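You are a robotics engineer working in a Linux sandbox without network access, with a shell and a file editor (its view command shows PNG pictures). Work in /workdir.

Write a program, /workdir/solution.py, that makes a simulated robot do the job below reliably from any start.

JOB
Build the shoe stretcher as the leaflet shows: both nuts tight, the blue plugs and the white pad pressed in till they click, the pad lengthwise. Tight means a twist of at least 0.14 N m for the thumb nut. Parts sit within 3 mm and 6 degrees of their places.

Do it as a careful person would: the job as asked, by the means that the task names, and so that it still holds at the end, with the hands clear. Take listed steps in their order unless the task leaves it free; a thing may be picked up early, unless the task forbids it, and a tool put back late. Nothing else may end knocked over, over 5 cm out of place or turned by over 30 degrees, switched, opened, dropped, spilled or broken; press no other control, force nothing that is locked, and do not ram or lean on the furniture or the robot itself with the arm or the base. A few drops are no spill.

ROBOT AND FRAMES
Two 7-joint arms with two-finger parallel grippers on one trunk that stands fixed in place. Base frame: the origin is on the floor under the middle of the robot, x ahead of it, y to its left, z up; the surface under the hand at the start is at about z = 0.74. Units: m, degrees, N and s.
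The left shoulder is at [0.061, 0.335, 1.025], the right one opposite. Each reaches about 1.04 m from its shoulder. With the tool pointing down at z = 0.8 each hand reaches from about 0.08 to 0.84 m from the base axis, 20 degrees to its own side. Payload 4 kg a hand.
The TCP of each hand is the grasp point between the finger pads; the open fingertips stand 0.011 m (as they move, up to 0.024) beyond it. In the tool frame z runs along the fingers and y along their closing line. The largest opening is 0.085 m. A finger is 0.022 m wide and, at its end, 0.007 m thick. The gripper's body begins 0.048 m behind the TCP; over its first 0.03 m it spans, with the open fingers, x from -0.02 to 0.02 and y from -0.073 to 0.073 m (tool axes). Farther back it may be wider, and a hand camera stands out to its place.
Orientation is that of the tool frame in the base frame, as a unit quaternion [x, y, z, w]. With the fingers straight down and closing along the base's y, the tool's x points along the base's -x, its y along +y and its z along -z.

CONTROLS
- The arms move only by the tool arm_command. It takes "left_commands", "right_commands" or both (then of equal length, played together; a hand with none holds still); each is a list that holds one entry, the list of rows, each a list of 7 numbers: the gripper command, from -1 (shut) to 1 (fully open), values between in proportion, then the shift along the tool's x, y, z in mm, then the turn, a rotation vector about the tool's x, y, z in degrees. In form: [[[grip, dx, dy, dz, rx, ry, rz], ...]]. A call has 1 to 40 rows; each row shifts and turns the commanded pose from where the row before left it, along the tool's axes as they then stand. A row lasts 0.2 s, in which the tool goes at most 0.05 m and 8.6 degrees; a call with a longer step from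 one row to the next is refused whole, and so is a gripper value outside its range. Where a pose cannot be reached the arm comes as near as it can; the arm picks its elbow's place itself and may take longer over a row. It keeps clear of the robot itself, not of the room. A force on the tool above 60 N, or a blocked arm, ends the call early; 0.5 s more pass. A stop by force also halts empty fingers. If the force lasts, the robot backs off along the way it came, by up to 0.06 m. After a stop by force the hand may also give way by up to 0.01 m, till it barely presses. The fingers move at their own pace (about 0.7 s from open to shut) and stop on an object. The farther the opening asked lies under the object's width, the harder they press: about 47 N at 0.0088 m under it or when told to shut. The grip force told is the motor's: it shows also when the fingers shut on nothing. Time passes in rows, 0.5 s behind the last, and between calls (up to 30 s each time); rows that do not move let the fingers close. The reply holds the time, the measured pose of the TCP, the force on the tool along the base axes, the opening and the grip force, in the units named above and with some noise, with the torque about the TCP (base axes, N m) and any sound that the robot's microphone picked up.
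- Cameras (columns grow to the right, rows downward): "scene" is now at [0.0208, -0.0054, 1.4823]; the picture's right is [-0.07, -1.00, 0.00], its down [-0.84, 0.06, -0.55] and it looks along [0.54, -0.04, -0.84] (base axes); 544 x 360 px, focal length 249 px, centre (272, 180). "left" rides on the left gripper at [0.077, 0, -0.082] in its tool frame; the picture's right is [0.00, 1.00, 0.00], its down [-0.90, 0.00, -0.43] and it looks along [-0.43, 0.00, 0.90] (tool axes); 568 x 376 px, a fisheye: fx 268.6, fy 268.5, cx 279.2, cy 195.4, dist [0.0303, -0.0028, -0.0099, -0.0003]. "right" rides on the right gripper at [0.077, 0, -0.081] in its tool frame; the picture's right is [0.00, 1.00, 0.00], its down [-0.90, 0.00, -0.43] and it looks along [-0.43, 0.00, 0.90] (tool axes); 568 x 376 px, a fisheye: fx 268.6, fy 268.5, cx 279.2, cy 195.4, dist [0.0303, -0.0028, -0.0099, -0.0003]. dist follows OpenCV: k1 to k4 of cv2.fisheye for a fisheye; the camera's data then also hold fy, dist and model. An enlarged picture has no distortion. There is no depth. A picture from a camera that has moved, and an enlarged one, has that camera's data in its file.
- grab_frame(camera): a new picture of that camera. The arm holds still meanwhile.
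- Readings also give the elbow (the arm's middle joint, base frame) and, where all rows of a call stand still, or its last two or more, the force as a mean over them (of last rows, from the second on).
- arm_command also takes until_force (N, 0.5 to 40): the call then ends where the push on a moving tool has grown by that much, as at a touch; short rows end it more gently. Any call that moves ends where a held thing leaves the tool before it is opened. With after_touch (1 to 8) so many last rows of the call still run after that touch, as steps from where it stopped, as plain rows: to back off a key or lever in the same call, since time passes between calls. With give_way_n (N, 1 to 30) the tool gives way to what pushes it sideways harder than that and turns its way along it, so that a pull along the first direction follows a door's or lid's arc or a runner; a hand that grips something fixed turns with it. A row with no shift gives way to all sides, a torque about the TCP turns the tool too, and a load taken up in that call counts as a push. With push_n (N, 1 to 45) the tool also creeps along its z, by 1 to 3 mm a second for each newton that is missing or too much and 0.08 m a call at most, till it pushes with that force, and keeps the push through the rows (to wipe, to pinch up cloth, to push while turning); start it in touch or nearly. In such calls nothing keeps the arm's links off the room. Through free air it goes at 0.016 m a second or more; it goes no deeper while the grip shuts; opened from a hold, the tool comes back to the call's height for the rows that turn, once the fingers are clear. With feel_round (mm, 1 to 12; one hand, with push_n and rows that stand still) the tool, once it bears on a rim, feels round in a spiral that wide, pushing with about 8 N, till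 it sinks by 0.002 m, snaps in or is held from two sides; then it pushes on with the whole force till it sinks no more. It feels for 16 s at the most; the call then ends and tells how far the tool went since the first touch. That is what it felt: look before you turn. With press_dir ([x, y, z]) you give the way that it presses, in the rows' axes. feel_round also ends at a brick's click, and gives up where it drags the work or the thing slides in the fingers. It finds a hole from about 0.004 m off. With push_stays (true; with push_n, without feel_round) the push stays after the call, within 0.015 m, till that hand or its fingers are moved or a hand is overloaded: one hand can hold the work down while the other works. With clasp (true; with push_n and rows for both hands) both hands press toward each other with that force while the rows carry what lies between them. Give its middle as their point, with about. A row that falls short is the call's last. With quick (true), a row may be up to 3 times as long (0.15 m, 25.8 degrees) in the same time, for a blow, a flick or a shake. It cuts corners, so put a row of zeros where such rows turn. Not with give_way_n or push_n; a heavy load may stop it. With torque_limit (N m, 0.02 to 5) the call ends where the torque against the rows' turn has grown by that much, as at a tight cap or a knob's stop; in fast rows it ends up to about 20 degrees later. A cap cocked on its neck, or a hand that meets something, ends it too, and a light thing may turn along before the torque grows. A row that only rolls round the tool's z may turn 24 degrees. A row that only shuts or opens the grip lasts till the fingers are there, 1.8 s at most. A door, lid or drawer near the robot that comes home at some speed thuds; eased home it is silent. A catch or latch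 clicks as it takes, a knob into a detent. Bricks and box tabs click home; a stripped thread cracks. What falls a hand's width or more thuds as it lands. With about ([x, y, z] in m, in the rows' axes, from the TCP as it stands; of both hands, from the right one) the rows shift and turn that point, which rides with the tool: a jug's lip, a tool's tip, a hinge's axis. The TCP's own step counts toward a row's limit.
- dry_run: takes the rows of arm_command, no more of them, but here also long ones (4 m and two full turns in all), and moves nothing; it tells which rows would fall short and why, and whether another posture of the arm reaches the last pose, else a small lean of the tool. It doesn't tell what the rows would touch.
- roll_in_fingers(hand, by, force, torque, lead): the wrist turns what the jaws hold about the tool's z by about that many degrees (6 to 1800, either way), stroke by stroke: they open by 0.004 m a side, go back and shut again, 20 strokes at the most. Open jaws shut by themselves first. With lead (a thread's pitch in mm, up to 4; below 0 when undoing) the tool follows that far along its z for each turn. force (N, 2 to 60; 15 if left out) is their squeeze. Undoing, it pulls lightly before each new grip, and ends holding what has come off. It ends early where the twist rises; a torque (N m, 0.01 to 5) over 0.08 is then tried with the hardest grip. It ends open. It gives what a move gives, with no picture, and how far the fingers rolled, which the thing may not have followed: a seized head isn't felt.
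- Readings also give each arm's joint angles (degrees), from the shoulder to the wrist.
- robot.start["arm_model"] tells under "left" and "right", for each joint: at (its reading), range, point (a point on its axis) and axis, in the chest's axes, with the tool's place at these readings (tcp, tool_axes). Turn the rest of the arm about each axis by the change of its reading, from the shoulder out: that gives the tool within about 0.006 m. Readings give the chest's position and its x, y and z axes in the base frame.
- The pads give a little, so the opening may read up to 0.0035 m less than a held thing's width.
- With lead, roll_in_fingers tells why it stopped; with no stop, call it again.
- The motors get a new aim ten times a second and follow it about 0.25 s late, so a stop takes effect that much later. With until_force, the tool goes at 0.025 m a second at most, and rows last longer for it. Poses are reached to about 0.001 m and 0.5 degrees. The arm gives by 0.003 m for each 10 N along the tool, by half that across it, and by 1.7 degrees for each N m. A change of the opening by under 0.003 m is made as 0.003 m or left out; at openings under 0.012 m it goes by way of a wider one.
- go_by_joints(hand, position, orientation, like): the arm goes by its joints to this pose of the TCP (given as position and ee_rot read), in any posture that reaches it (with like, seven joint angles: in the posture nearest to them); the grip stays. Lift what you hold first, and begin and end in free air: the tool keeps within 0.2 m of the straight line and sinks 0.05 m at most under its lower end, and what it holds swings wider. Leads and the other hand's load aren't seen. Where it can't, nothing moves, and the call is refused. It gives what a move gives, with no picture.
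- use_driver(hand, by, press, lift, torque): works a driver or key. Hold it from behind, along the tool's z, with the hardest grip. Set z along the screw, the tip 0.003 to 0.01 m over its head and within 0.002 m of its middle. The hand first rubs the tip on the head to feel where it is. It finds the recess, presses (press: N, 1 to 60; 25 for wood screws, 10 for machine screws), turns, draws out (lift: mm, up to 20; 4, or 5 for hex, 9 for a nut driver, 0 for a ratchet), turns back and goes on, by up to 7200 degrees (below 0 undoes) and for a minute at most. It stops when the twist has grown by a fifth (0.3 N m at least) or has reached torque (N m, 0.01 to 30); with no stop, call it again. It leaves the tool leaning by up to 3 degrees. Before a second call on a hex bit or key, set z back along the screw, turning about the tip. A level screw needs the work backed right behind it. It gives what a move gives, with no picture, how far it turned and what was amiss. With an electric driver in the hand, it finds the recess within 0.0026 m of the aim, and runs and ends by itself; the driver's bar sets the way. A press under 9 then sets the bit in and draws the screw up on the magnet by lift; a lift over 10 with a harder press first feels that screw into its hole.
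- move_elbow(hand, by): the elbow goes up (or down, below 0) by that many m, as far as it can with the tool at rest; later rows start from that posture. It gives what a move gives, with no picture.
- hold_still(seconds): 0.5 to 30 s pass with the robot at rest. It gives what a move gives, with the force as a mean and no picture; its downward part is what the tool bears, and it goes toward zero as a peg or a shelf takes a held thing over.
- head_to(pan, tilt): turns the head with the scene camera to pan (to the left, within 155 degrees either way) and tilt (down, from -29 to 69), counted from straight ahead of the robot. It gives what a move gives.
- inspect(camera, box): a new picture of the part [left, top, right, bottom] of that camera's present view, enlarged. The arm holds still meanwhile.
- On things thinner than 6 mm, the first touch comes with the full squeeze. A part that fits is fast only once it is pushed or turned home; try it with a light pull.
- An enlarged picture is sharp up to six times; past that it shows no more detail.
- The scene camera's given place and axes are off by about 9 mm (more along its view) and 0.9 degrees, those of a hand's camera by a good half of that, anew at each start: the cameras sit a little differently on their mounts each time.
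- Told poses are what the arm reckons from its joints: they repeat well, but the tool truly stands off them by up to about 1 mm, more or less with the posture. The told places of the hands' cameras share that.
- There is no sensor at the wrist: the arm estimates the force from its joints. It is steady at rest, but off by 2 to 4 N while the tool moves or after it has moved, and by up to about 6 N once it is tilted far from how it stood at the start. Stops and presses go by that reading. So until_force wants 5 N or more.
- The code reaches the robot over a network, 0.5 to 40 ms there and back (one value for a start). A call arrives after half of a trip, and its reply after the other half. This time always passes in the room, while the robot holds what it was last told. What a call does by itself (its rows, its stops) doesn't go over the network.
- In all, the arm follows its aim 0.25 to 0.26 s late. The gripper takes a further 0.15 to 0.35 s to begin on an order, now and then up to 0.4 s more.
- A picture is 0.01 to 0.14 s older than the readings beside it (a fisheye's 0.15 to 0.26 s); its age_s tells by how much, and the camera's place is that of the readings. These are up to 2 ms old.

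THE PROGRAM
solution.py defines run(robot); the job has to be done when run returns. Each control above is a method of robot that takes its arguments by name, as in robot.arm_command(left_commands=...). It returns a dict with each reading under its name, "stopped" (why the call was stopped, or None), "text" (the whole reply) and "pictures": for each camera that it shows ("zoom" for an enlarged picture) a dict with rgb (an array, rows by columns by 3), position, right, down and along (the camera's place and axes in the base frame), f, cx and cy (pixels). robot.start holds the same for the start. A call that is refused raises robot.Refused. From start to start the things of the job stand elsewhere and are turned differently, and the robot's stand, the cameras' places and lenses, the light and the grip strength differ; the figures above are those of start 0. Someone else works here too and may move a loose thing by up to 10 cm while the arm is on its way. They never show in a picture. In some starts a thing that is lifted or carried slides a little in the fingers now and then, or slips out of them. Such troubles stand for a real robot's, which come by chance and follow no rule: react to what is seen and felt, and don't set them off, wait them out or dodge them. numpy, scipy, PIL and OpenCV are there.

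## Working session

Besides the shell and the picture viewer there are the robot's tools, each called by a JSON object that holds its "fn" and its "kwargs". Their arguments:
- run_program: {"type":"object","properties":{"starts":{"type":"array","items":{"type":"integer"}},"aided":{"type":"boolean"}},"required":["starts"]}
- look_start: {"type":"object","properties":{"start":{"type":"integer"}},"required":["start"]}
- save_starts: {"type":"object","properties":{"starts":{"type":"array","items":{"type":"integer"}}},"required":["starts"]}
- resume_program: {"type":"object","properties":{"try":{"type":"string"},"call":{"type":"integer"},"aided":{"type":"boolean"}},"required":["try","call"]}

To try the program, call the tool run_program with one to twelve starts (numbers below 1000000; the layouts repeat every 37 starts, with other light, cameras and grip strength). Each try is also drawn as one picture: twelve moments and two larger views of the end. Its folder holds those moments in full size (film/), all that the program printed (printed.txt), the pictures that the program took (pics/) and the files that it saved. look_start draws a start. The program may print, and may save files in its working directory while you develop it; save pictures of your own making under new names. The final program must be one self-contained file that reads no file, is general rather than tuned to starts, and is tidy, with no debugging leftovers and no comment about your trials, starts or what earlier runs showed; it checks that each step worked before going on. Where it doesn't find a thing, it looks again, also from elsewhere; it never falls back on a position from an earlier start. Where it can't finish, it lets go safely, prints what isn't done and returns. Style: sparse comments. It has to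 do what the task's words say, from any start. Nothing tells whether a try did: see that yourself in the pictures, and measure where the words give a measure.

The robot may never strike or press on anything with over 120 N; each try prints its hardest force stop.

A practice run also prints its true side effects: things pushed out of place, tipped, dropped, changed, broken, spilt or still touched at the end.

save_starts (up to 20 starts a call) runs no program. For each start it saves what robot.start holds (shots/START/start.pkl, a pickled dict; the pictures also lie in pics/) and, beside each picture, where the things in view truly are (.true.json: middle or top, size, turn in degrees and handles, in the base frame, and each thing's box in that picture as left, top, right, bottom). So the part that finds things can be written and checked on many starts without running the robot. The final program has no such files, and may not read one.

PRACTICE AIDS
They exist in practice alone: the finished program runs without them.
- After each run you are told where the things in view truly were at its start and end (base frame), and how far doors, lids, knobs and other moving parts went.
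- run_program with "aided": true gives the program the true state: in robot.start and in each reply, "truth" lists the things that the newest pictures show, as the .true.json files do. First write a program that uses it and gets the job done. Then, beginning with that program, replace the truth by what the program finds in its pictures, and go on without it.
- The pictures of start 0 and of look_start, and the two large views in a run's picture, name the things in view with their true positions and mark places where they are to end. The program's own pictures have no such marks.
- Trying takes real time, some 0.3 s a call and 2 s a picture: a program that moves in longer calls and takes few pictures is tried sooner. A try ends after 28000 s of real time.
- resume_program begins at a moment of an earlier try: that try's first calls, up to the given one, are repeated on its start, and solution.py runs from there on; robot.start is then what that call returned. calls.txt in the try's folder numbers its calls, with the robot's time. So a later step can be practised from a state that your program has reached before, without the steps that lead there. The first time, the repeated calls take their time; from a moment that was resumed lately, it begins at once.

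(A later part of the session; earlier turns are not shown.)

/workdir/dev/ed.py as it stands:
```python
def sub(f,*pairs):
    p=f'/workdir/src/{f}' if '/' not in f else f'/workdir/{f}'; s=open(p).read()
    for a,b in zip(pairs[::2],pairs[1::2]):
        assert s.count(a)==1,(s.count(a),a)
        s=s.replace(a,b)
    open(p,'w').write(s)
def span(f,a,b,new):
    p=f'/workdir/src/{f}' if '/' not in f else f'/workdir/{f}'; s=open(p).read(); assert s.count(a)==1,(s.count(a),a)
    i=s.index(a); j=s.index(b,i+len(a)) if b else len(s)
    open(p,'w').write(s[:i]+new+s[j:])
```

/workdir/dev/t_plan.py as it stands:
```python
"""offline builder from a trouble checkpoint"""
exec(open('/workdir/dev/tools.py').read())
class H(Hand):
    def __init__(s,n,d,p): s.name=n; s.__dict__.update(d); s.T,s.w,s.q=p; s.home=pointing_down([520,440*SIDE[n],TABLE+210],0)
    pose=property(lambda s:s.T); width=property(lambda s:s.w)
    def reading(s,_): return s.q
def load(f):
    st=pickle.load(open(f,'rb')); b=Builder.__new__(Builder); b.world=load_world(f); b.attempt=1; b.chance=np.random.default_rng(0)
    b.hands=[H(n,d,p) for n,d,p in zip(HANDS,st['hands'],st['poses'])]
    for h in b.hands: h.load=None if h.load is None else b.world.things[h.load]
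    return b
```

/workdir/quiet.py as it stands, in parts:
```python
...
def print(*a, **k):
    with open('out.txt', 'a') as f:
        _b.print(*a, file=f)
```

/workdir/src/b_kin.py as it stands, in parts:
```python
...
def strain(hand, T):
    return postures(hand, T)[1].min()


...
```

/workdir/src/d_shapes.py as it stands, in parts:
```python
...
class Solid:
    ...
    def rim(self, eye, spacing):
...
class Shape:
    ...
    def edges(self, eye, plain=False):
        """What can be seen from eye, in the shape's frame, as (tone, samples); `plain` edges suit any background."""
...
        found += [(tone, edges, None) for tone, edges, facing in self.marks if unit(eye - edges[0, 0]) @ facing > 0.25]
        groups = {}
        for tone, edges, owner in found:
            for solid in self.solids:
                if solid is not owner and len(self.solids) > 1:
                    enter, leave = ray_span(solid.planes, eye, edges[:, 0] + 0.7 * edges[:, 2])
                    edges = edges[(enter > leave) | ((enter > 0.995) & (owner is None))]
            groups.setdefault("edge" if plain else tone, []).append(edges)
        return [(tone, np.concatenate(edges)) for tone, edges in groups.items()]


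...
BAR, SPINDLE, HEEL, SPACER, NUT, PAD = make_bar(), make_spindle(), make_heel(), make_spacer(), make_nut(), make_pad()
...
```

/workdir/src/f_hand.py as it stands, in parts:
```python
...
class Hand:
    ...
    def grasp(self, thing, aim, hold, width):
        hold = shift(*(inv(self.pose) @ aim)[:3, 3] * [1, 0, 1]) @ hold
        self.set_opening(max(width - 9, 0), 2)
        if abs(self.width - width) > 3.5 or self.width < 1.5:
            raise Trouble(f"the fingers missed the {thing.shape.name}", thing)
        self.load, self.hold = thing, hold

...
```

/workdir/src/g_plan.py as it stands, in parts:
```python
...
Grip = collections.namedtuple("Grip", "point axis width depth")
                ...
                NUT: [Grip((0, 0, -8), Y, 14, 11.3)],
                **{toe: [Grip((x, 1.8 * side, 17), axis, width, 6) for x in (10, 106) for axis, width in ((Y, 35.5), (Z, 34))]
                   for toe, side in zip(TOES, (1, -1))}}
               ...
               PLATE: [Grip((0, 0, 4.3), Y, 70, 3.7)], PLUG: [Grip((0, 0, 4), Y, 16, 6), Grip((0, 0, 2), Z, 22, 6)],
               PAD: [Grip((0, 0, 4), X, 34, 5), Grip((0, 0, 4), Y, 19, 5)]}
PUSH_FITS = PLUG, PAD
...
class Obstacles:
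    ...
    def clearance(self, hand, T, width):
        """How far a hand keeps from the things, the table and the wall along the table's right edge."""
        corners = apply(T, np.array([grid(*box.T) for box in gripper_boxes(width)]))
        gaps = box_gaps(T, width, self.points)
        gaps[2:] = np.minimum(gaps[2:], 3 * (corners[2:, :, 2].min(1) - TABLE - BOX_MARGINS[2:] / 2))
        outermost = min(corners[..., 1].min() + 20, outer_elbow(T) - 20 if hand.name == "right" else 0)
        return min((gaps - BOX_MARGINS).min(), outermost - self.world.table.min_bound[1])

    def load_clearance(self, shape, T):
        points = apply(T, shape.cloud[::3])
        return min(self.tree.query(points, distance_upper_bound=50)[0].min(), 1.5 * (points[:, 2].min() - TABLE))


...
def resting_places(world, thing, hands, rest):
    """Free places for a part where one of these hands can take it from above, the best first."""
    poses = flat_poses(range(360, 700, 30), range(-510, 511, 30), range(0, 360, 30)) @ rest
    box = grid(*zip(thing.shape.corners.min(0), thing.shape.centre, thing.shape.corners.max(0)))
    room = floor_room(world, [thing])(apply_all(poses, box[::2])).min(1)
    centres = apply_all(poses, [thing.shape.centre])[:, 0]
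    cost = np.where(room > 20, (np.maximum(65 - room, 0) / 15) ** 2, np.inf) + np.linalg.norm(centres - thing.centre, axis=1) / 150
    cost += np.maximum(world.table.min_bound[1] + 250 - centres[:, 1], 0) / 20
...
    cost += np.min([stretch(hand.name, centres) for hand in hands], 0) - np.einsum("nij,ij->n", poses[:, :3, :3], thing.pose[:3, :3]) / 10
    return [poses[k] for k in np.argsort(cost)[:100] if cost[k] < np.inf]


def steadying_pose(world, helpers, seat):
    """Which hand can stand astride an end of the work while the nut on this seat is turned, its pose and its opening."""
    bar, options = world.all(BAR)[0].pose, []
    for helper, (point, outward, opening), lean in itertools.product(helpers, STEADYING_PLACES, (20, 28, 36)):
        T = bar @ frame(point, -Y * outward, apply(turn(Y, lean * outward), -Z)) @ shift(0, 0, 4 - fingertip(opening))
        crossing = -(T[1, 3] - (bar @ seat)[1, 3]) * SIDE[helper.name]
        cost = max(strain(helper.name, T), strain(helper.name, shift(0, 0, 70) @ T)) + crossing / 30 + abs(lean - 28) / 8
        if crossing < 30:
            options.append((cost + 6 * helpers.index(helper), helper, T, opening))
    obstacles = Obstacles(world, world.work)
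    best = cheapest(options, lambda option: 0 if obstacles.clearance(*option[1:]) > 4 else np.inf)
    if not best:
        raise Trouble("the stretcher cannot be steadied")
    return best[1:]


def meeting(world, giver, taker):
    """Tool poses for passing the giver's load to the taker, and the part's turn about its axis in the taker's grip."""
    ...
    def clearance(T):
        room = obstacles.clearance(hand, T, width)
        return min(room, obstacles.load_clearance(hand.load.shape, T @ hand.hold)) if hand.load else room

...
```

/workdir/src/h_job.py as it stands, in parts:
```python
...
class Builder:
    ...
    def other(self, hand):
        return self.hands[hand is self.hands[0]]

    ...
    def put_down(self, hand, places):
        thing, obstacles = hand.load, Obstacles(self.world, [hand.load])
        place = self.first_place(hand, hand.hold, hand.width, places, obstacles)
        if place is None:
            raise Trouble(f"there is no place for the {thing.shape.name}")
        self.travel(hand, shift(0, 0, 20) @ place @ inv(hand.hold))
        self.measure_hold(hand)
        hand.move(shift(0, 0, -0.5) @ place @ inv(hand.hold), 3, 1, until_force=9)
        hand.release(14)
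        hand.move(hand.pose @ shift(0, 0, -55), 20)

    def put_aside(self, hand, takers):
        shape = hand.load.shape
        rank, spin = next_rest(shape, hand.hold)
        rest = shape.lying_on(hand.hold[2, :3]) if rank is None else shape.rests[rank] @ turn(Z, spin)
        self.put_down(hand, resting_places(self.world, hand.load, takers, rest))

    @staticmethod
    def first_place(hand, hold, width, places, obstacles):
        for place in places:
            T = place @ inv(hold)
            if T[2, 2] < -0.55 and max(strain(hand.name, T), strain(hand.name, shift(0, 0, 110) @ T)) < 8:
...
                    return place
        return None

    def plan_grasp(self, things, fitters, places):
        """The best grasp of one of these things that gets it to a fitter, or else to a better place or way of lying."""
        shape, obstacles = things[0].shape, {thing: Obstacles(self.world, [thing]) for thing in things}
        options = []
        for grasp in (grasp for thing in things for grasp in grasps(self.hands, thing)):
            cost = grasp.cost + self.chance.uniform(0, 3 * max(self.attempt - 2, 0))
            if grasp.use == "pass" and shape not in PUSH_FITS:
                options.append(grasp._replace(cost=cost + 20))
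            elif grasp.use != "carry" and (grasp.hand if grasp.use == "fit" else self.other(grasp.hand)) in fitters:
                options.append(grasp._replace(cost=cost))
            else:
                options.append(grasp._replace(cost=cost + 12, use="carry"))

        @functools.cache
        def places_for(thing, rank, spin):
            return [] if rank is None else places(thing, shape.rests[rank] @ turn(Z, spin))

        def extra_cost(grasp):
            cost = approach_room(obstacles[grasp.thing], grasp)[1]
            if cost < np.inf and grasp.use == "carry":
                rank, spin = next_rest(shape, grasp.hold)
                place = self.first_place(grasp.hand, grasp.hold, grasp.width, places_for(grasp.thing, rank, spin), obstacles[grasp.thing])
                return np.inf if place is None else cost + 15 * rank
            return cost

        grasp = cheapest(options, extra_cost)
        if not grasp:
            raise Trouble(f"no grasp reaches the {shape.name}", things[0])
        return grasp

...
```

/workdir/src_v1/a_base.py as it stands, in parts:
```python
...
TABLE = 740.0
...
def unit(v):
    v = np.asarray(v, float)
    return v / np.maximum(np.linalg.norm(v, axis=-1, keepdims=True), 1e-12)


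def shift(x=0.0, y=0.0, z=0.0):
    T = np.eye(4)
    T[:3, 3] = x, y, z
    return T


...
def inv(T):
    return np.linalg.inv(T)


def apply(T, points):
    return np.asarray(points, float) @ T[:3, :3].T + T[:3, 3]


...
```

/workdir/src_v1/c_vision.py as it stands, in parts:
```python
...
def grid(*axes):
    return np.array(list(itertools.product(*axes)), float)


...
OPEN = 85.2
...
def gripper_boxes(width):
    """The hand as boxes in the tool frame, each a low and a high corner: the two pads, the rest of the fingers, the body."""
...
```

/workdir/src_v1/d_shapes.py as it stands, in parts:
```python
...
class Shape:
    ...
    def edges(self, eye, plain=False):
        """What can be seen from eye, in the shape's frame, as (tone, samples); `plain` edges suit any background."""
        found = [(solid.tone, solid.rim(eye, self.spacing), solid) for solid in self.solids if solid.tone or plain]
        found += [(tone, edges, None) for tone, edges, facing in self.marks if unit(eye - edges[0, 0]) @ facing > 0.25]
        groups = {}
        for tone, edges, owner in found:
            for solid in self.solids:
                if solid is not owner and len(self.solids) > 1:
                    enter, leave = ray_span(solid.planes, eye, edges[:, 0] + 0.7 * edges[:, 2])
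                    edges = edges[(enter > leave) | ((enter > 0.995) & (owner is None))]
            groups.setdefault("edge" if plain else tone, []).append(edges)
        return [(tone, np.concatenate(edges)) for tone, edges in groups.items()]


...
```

```bash
cd /workdir && python3 - <<'E'
exec(open('dev/ed.py').read())
sub('g_plan.py','Grip((x, 2.5 * side, 17), axis, width, 6) for x in (20, 96) for axis, width in ((Y, 37), (Z, 34))','Grip((x, 1.8 * side, 17), axis, width, 6) for x in (10, 106) for axis, width in ((Y, 35.5), (Z, 34))',
'''    cost += np.maximum(world.table.min_bound[1] + 250 - centres[:, 1], 0) / 20
''','''    cost += np.maximum(world.table.min_bound[1] + 250 - centres[:, 1], 0) / 20
    # A part that is still to be turned over is best left with its top toward the robot.
    cost += 3 * poses[:, 0, :3] @ thing.shape.rests[0][2, :3]
''')
sub('d_shapes.py','''        found = [(solid.tone, solid.rim(eye, self.spacing), solid) for solid in self.solids if solid.tone or plain]
''','''        edge_on = self.small and abs(unit(eye)[2]) < 0.6
        found = [(solid.tone or "pale", solid.rim(eye, self.spacing), solid) for solid in self.solids if solid.tone or plain or edge_on]
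''')
E
./build.sh dev/rec.py; cat > dev/sum.sh <<'E'
#!/bin/bash
for d in "$@"; do echo "-- $d"; W=120 /workdir/log.sh $d 'TROUBLE|^pick|survey; |>> .*(STOP|thud|leant)' | sed -E 's/\[[^]]*\] (lean|None)/\1/g; s/pick //; s/ None//; s/^(l|r)(eft|ight)/\1/; s/ lean 0.0//; s/ 14$//; s/ half| block| ring|pressure |instep |thumb |link |TROUBLE |the //g' | head -${N:-60} | tr '\n' ';' | cut -c1-${C:-1500}; echo; done
E
chmod +x dev/sum.sh
export TUMBLE=1; (timeout 560 python3 dev/mock.py 10 12 & timeout 560 python3 dev/mock.py 11 13; wait) | cut -c1-200; C=900 dev/sum.sh /tmp/mock/1{0,1,2,3}
```

```text
1900 solution.py
The shoe stretcher is built.
11 107s calls 375 rows 3536 pics 97 fitted 13 []
Gave up: no grasp reaches the spacer ring. Not fitted: spacer ring, link plate, thumb nut, thumb nut, pressure plug, pressure plug, pressure plug, instep pad.
13 90s calls 209 rows 2053 pics 71 fitted 5 []
Gave up: the spacer ring cannot be taken the right way. Not fitted: spacer ring, spacer ring, link plate, thumb nut, thumb nut, pressure plug, pressure plug, pressure plug, instep pad.
10 249s calls 538 rows 4256 pics 125 fitted 4 []
Gave up: the fingers missed the right toe half. Not fitted: right toe half, spacer ring, spacer ring, link plate, thumb nut, thumb nut, pressure plug, pressure plug, pressure plug, instep pad.
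12 153s calls 216 rows 1951 pics 69 fitted 3 ['hit rack call 169', 'hit rack call 170', 'hit rack call 177', 'hit rack call 178', 'hit rack call 188', 'hit rack call 189', 'hit rack call 196', 'hit ra
-- /tmp/mock/10
survey; missing [] [True True];r bar carry;l spindle fit;l heel lean 48.0 carry;l heel fit;l left toe pass;r left toe fit;r right toe pass;l right toe fit;l spacer lean 40.0 carry;!! 1 spacer lies otherwise than thought 198;l spacer carry;l spacer carry;l spacer carry;l spacer carry;l spacer carry;!! 2 spacer cannot be taken right way 255;l spacer carry;l spacer carry;l spacer carry;l spacer carry;l spacer carry;!! 3 spacer cannot be taken right way 312;l spacer carry;!! 4 spacer lies otherwise than thought 327;l spacer lean 10.0 carry;l spacer carry;l spacer carry;l spacer lean 10.0 carry;l spacer lean 10.0 carry;!! 5 spacer cannot be taken right way 384;l spacer lean 10.0 carry;l spacer carry;r spacer lean 20.0 carry;!! 6 spacer lies otherwise than thought 422;l spacer carry;l spacer carry;l spacer lean 10.0 carry;l spacer lean 10.0 carry;l spacer carry;!! 7 spacer cannot be taken righ

-- /tmp/mock/11
survey; missing [] [True True];l bar carry;r spindle fit;l heel lean 40.0 carry;l heel fit;r left toe pass;l left toe fit;r right toe lean 13.0 pass;l right toe fit;l spacer fit;l spacer fit;l plate lean 20.0 carry;l plate fit;l nut fit;l nut lean 40.0 carry;l nut fit;!! 1 plug lies otherwise than thought 328;!! 2 plug lies otherwise than thought 332;l plug pass;r plug pass;!! 1 plug lies otherwise than thought 394;l plug carry;l plug pass;!! 1 pad lies otherwise than thought 438;r pad pass;

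-- /tmp/mock/12
survey; missing [] [True True];l bar carry;l spindle fit;l heel lean 30.0 carry;l heel lean 40.0 carry;l heel fit;r left toe pass;!! 1 left toe cannot be passed on 100;r left toe pass;!! 2 left toe cannot be passed on 112;r left toe pass;l left toe fit;r right toe lean 4.0 pass;!! 1 fingers missed right toe 176;r right toe lean 4.0 pass;!! 2 fingers missed right toe 207;!! 3 right toe lies otherwise than thought 215;r right toe pass;!! 4 fingers missed right toe 222;r right toe lean 2.0 pass;!! 5 fingers missed right toe 233;!! 6 right toe lies otherwise than thought 241;r right toe pass;!! 7 fingers missed right toe 248;r right toe pass;!! 8 fingers missed right toe 259;!! 9 right toe lies otherwise than thought 267;!! 10 right toe lies otherwise than thought 271;!! 11 right toe lies otherwise than thought 275;r right toe lean 1.0 pass;!! 12 fingers missed right toe 282;

-- /tmp/mock/13
survey; missing [] [True True];l bar carry;l spindle fit;l heel lean 20.0 carry;l heel fit;r left toe pass;!! 1 left toe cannot be passed on 89;r left toe pass;l left toe fit;r right toe lean 13.0 pass;!! 1 right toe cannot be passed on 154;r right toe pass;l right toe fit;l spacer fit;!! 1 no grasp reaches spacer 233;!! 2 no grasp reaches spacer 239;!! 3 no grasp reaches spacer 243;!! 4 no grasp reaches spacer 247;!! 5 no grasp reaches spacer 251;!! 6 no grasp reaches spacer 255;!! 7 no grasp reaches spacer 259;!! 8 no grasp reaches spacer 263;!! 9 no grasp reaches spacer 267;!! 10 no grasp reaches spacer 271;!! 11 no grasp reaches spacer 275;!! 12 no grasp reaches spacer 279;
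```

```bash
cd /workdir && python3 - <<'E'
exec(open('dev/ed.py').read())
span('h_job.py','    @staticmethod\n    def first_place(','    def plan_grasp(','')
sub('h_job.py','place = self.first_place(hand,','place = first_place(hand,','place = self.first_place(grasp.hand,','place = first_place(grasp.hand,')
sub('g_plan.py','def steadying_pose(','''def first_place(hand, hold, width, places, obstacles):
    """The first of the places where this hand can let go, raised as far as leaning fingers need."""
    pads = np.concatenate([grid(*box.T) for box in gripper_boxes(width)[:2]])
    for place in places:
        place = shift(0, 0, max(TABLE + 0.5 - apply(place @ inv(hold), pads)[:, 2].min(), 0)) @ place
        T = place @ inv(hold)
        if T[2, 2] < -0.55 and max(strain(hand.name, T), strain(hand.name, shift(0, 0, 110) @ T)) < 8:
            if obstacles.clearance(hand, T, min(width + 14, OPEN)) > 4:
                return place
    return None


def steadying_pose(''',
'''               PAD: [Grip((0, 0, 4), X, 34, 5), Grip((0, 0, 4), Y, 19, 5)]}''','''               PAD: [Grip((0, 0, 4), X, 34, 5), Grip((0, 0, 4), Y, 19, 5)], SPACER: [Grip((0, 0, 4), Z, 8, 5)], NUT: [Grip((0, 0, 6), Z, 12, 5)]}''')
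E
python3 - <<'E'
exec(open('/workdir/dev/t_plan.py').read())
_c=cheapest
for f in ('12/ck_t100','13/ck_t89','13/ck_t154'):
    b=load(f'/tmp/mock/{f}.pkl'); g=[h for h in b.hands if h.load][0]; t=b.other(g); ob=Obstacles(b.world,[g.load]); print(f,g.hold.round(1)[:3].tolist())
    def cheapest(o,e):
        o=sorted(o,key=lambda x:x[0]); print(len(o),sum(x[0]<np.inf for x in o))
        for c,T,U,s in o[:4]: print(round(c,1),T[:3,2].round(1),T[:3,0].round(1),U[:3,2].round(1),round(ob.load_clearance(g.load.shape,T@g.hold)),[(round(float(strain(h.name,A@shift(0,0,k))),1),round(ob.clearance(h,A@shift(0,0,k),60))) for h,A in((g,T),(t,U)) for k in (0,-70)])
        return _c(o,e)
    try: meeting(b.world,g,t)
    except Trouble as e: print(e)
E
```

```text
12/ck_t100 [[-1.0, -0.1, 0.0, 10.1], [0.0, 0.0, 1.0, -17.0], [-0.1, 1.0, 0.0, 16.3]]
0 0
the left toe half cannot be passed on
13/ck_t89 [[-1.0, -0.1, 0.0, 10.1], [0.0, 0.0, 1.0, -17.0], [-0.1, 1.0, 0.0, 16.3]]
0 0
the left toe half cannot be passed on
13/ck_t154 [[-1.0, 0.1, 0.0, 10.1], [0.0, 0.0, -1.0, 17.0], [-0.1, -1.0, 0.0, 16.3]]
0 0
the right toe half cannot be passed on
```

```bash
cd /workdir && ls && wc -l src/*.py
```

```text
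__pycache__
build.sh
dev
dev0.py
exp_base.py
log.sh
mont.py
pics
quiet.py
resume.sh
runs
shots
solution.py
src
src_v1
start0
tr.py
v
   84 src/a_base.py
   66 src/b_kin.py
  176 src/c_vision.py
  234 src/d_shapes.py
  239 src/e_world.py
  187 src/f_hand.py
  291 src/g_plan.py
  562 src/h_job.py
 1839 total
```

```bash
cd /workdir && cat src/a_base.py src/b_kin.py src/c_vision.py
```

```text
import collections
import contextlib
import functools
import itertools

import cv2
import numpy as np
from scipy import ndimage
from scipy.spatial import ConvexHull, cKDTree
from scipy.spatial.transform import Rotation

# Lengths are in mm, angles in degrees; poses are 4 x 4 matrices.
TABLE = 740.0
HANDS = ("left", "right")
X, Y, Z = np.eye(3)


class Trouble(Exception):
    """A step went wrong and may be tried again; `lost` is a thing that has to be looked for first."""

    def __init__(self, text, lost=None):
        super().__init__(text)
        self.lost = lost


def unit(v):
    v = np.asarray(v, float)
    return v / np.maximum(np.linalg.norm(v, axis=-1, keepdims=True), 1e-12)


def shift(x=0.0, y=0.0, z=0.0):
    T = np.eye(4)
    T[:3, 3] = x, y, z
    return T


def turn(axis, degrees=1.0):
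    T = np.eye(4)
    T[:3, :3] = cv2.Rodrigues(np.radians(np.asarray(axis, float) * degrees))[0]
    return T


def frame(origin, y, z):
    T = shift(*origin)
    T[:3, :3] = np.column_stack([np.cross(y, z), y, z])
    return T


def inv(T):
    return np.linalg.inv(T)


def apply(T, points):
    return np.asarray(points, float) @ T[:3, :3].T + T[:3, 3]


def rotvec(T):
    return Rotation.from_matrix(T[:3, :3]).as_rotvec(degrees=True)


def gap(A, B):
    return np.linalg.norm(A[:3, 3] - B[:3, 3]), np.linalg.norm(rotvec(inv(A) @ B))


def angle(a, b):
    return np.degrees(np.arccos(np.clip(unit(a) @ unit(b), -1, 1)))


def swing(a, b):
    return turn(unit(np.cross(a, b)), angle(a, b))


def heading(v):
    return np.degrees(np.arctan2(v[1], v[0]))


def wrap(degrees):
    return (degrees + 180) % 360 - 180


def pointing_down(position, yaw):
    return shift(*position) @ turn(Z, yaw) @ turn(X, 180)


# ---------------------------------------------------------------- arms

UPPER_ARM, FOREARM, WRIST = 420.8, 314.3, 309.5
LIMITS = np.array([175.0, 126.0, 175.0, 145.0, 175.0, 117.0, 175.0])
SIDE = {"left": 1, "right": -1}
JOINT_SIGNS = {"left": np.array([-1, 1, 1, 1, 1, 1, 1]), "right": np.array([1, 1, -1, 1, -1, 1, -1])}
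SWIVELS = np.arange(-100.0, 101.0, 5.0)


def shoulder(hand):
    return np.array([60.0, 330.0 * SIDE[hand], 1024.8])


def zyz(R, sign):
    return np.degrees(np.stack([np.arctan2(sign * R[:, 1, 2], sign * R[:, 0, 2]),
                                sign * np.arccos(np.clip(R[:, 2, 2], -1, 1)),
                                np.arctan2(sign * R[:, 2, 1], -sign * R[:, 2, 0])], 1))


def postures(hand, T):
    """Joint angles that give tool pose T, for each elbow swivel, with a cost (inf where unusable)."""
    S = shoulder(hand)
    span = T[:3, 3] - WRIST * T[:3, 2] - S
    d = np.linalg.norm(span)
    n = len(SWIVELS)
    if not 265 < d < 724:
        return np.zeros((n, 7)), np.full(n, np.inf)
    u = span / d
    up = unit(Z - u * u[2])
    out = np.outer(np.cos(np.radians(SWIVELS)), up) + np.outer(np.sin(np.radians(SWIVELS)), np.cross(up, u) * SIDE[hand])
    along = (d * d + UPPER_ARM ** 2 - FOREARM ** 2) / (2 * d)
    elbow = u * along + out * np.sqrt(UPPER_ARM ** 2 - along ** 2)
    upper, fore = elbow / UPPER_ARM, (span - elbow) / FOREARM
    hinge = unit(np.cross(upper, fore))
    bend = np.degrees(np.arccos((upper * fore).sum(1)))
    R3 = np.stack([np.cross(hinge, upper), hinge, upper], 2)
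    R4 = np.stack([np.cross(hinge, fore), hinge, fore], 2)
    wrist = zyz(R4.transpose(0, 2, 1) @ (T[:3, :3] * [-1, -1, 1]), 1)
    q = np.column_stack([zyz(R3, 1), bend, wrist]) * JOINT_SIGNS[hand]
    room = LIMITS - np.abs(q)
    elbow += S
    cost = ((SWIVELS - 10) / 50) ** 2 + (np.clip(1 - room / 30, 0, None) ** 2).sum(1) * 3 + (max(d - 680, 0) / 35) ** 2
    # An upper arm that leans back past the vertical may come out with the shoulder flipped.
    forward = angle(u, Z) - np.degrees(np.arccos(along / UPPER_ARM))
    cost += (np.clip(1 - q[:, 5] / 25, 0, None) ** 2 + max(1 - forward / 25, 0) ** 2 * 2) * 4
    bad = (forward < 4) | (room.min(1) < 6) | (elbow[:, 2] < TABLE + 230) | (elbow[:, 1] * SIDE[hand] > 700)
    bad |= (elbow[:, 1] * SIDE[hand] < 170) & (elbow[:, 0] < 220)
    return q, np.where(bad, np.inf, cost)


def strain(hand, T):
    return postures(hand, T)[1].min()


def best_posture(hand, T):
    q, cost = postures(hand, T)
    return q[cost.argmin()]


def outer_elbow(T):
    """The y out to which the right arm may swing its elbow at this tool pose."""
    q = postures("right", T)[0]
    swivel = min(20 + 48 * T[1, 2] + 0.2 * max(q[len(q) // 2, 6], 0), 70)
    return shoulder("right")[1] + UPPER_ARM * np.sin(np.radians(q[np.searchsorted(SWIVELS, swivel), :2])).prod()


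# ---------------------------------------------------------------- pictures

CAMERA_AXES = frame([0, 0, 0], unit([-0.9028, 0, -0.43]), unit([-0.43, 0, 0.9028]))

# Weights on log RGB; each tone falls from the inside of an edge to its outside.
TONES = {"dark": (-0.33, -0.34, -0.33), "warm": (1.0, 0.0, -1.0), "blue": (-1.0, -0.4, 1.4), "red": (1.0, -1.0, 0.0),
         "pale": (1.6, 0.0, -1.2), "light": (0.33, 0.34, 0.33)}


class View:
    def __init__(self, picture, camera, tool, width):
        self.rgb = np.asarray(picture["rgb"])
        self.f, self.centre = picture["f"], np.array([picture["cx"], picture["cy"]]) - 0.5
        self.camera, self.tool, self.width = camera, tool, width
        self.log = np.log(self.rgb.astype(np.float32) + 12)
        self.cache = {}

    @property
    def eye(self):
        return self.camera[:3, 3]

    def project(self, points):
        c = (points - self.eye) @ self.camera[:3, :3]
        return c[..., :2] / np.maximum(c[..., 2:], 1.0) * self.f + self.centre

    def on_plane(self, pixels, z):
        ray = (np.asarray(pixels, float) - self.centre) / self.f @ self.camera[:3, :2].T + self.camera[:3, 2]
        return self.eye + ray * (z - self.eye[2]) / np.minimum(ray[..., 2:], -1e-3)

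    def scale(self, point):
        return self.f / max((point - self.eye) @ self.camera[:3, 2], 20.0)

    def holds(self, pixels, margin=3):
        return ((pixels > margin) & (pixels < np.array(self.rgb.shape[1::-1]) - 1 - margin)).all(-1)

    def tone(self, name, blur):
        key = name, round(blur * 2) / 2
        if key not in self.cache:
            image = self.log if name == "edge" else self.log @ np.float32(TONES[name])
            self.cache[key] = cv2.GaussianBlur(image, (0, 0), max(key[1], 0.8))
        return self.cache[key]

    def fall(self, name, pixels, normals, blur):
        """How far the tone drops across each pixel along its normal; for "edge", how much the colour changes."""
        step = normals * max(1.3 * blur, 1.5)
        flat = [(pixels + s).reshape(-1, pixels.shape[-2], 2).astype(np.float32) for s in (-step, step)]
        inner, outer = (cv2.remap(self.tone(name, blur), f, None, cv2.INTER_LINEAR, borderMode=cv2.BORDER_REPLICATE)
                        for f in flat)
        fall = np.linalg.norm(inner - outer, axis=-1) * 0.7 - 0.02 if name == "edge" else inner - outer
        return fall.reshape(pixels.shape[:-1])


def in_picture(view, T, edges):
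    """Pixels and outward normals of edge samples (rows of point, tangent, outward) under pose T."""
    points = apply(T, edges[:, 0])
    pixels = view.project(points)
    normals = unit(view.project(points + 0.1 * edges[:, 1] @ T[:3, :3].T) - pixels)[:, ::-1] * [1, -1]
    outward = view.project(points + 0.1 * edges[:, 2] @ T[:3, :3].T) - pixels
    return points, pixels, normals * np.sign((normals * outward).sum(1))[:, None]


def sweep(outline, views, T, offsets, blur_mm):
    """Score the outline at pose T moved by each offset."""
    total, count = np.zeros(len(offsets)), 0
    for view in views:
        for tone, edges in outline(view, T):
            if len(edges):
                points, _, normals = in_picture(view, T, edges)
                pixels = view.project(points + offsets[:, None])
                fall = view.fall(tone, pixels, normals, blur_mm * view.scale(points.mean(0)))
                total += (np.tanh(fall / 0.35) * view.holds(pixels)).sum(1)
                count += len(edges)
    return total / max(count, 1)


def nudged(T, step, pivot):
    return shift(*(pivot + step[:3])) @ turn(step[3:]) @ shift(*-pivot) @ T


def edge_errors(outline, views, T, pivot, reach):
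    """For each visible edge sample: its distance to the edge in the picture, its contrast and its Jacobian."""
    rows = [np.zeros((0, 9))]
    for view in views:
        for tone, edges in outline(view, T):
            points, pixels, normals = in_picture(view, T, edges)
            keep = view.holds(pixels)
            if not keep.any():
                continue
            points, pixels, normals = points[keep], pixels[keep], normals[keep]
            scale = view.scale(points.mean(0))
            span = max(reach * scale, 2.5)
            steps = np.linspace(-span, span, 61)
            fall = view.fall(tone, pixels[:, None] + normals[:, None] * steps[:, None], normals[:, None], max(1.0, span / 20))
            best = (fall * (1 - 0.4 * (steps / span) ** 2)).argmax(1)
            contrast = fall[np.arange(len(best)), best] * (best % 60 > 0)
            moves = np.concatenate([np.broadcast_to(np.eye(3), (len(points), 3, 3)),
                                    np.radians(np.cross(np.eye(3), (points - pivot)[:, None]))], 1)
            slope = ((view.project(points[:, None] + 0.01 * moves) - pixels[:, None]) * normals[:, None]).sum(2) * 100
            rows.append(np.column_stack([steps[best] / scale, contrast, np.full(len(best), scale), slope / scale]))
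    rows = np.concatenate(rows)
    return rows[:, 0], rows[:, 1], rows[:, 2], rows[:, 3:]


def refine(outline, views, T, slack, reaches=(4, 2, 1, 0.7), pivot=None):
    """Pull an outline onto the pictures' edges. Returns the pose and the share of the outline that is confirmed."""
    start, total = T, np.zeros(6)
    pivot = T[:3, 3] if pivot is None else pivot
    stiffness = np.diag(1 / np.square(slack, dtype=float))
    share = 0.0
    for reach in reaches:
        error, contrast, scale, slope = edge_errors(outline, views, T, pivot + total[:3], reach)
        if len(error) < 10:
            return T, 0.0
        trust = np.clip(contrast / 0.2, 0, 1) ** 2 * min(1.0, 40 / len(error)) / 0.15 ** 2
        step = np.zeros(6)
        for width in np.geomspace(reach, reach / 5, 6):
            weight = trust / (1 + ((error - slope @ step) / np.maximum(width, 0.6 / scale)) ** 2) ** 2
            step = np.linalg.solve(slope.T * weight @ slope + stiffness, slope.T @ (weight * error) - stiffness @ total)
        total += step
        T = nudged(start, total, pivot)
        share = np.mean((np.abs(error - slope @ step) < np.maximum(0.5, 1.3 / scale)) & (contrast > 0.06))
    return T, share


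def grid(*axes):
    return np.array(list(itertools.product(*axes)), float)


def line_edge(a, b, outward, count):
    a, b = np.array(a, float), np.array(b, float)
    return np.array([[a + (b - a) * t, unit(b - a), outward] for t in np.linspace(0, 1, count)])


# ---------------------------------------------------------------- the gripper

OPEN = 85.2
FINGER_BOXES = 12

# Edges of a fingertip: x across, y outward from the pad's face, z from the tip.
FINGER_EDGES = np.concatenate([line_edge(*edge, 12) for edge in (
    ((-6, 0.19, 0.34), (6, 0.19, 0.34), (0, -1, 1)),
    ((-10.93, 0.19, -6), (-10.93, 0.19, -35), (-1, -1, 0)),
    ((10.09, 1.5, -1.65), (10.09, 6, -1.65), (1, 0, 1)),
    ((11.13, 6.79, -5), (11.13, 6.79, -10), (1, 1, 0)),
    ((11.13, 6.79, -14), (11.13, 6.79, -35), (-1, -1, 0)),
    ((-11.18, 0.5, -37.1), (-11.18, 2.8, -37.1), (-1, 0, -1)),
    ((10.92, 2, -37.1), (10.92, 6, -37.1), (0, 0, 1)),
    ((7.16, 13.76, -25), (7.16, 13.76, -34), (1, 1, 0)))])


def fingertip(width):
    """How far the fingertips stand beyond the TCP at this opening."""
    return np.sqrt(57.49 ** 2 - (width / 2 - 5.7) ** 2) - 33.0


def finger_outline(view, T):
    edges = FINGER_EDGES.copy()
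    edges[:, 0] += [0, view.width / 2, fingertip(view.width)]
    return [("dark", np.concatenate([edges, edges * [1, -1, 1]]))]


def gripper_boxes(width):
    """The hand as boxes in the tool frame, each a low and a high corner: the two pads, the rest of the fingers, the body."""
    y, z = width / 2, fingertip(width)
    fingers = [((-11, y, z - 37), (11, y + 7, z)),
               ((-7.5, y + 7, z - 19), (7.5, y + 11, z - 12)),
               ((-7.5, y + 7, z - 42), (7.5, y + 14, z - 19)),
               ((-17, y + 1, z - 58), (17, y + 20, z - 42)),
               ((-12, y + 14, z - 66), (12, y + 36, z - 46)),
               ((-20, min(y, 22), -95), (20, max(y + 32, 60), z - 58))]
    boxes = [box for low, high in fingers
             for box in ((low, high), ((low[0], -high[1], low[2]), (high[0], -low[1], high[2])))]
    return np.array(boxes + [((-20, -40, -100), (20, 40, -48)), ((-38, -42, -150), (38, 42, -78)), ((30, -20, -125), (102, 20, -72)),
                             ((-47, -47, -330), (47, 47, -140)), ((0, -48, -180), (80, 48, -135))], float)
```

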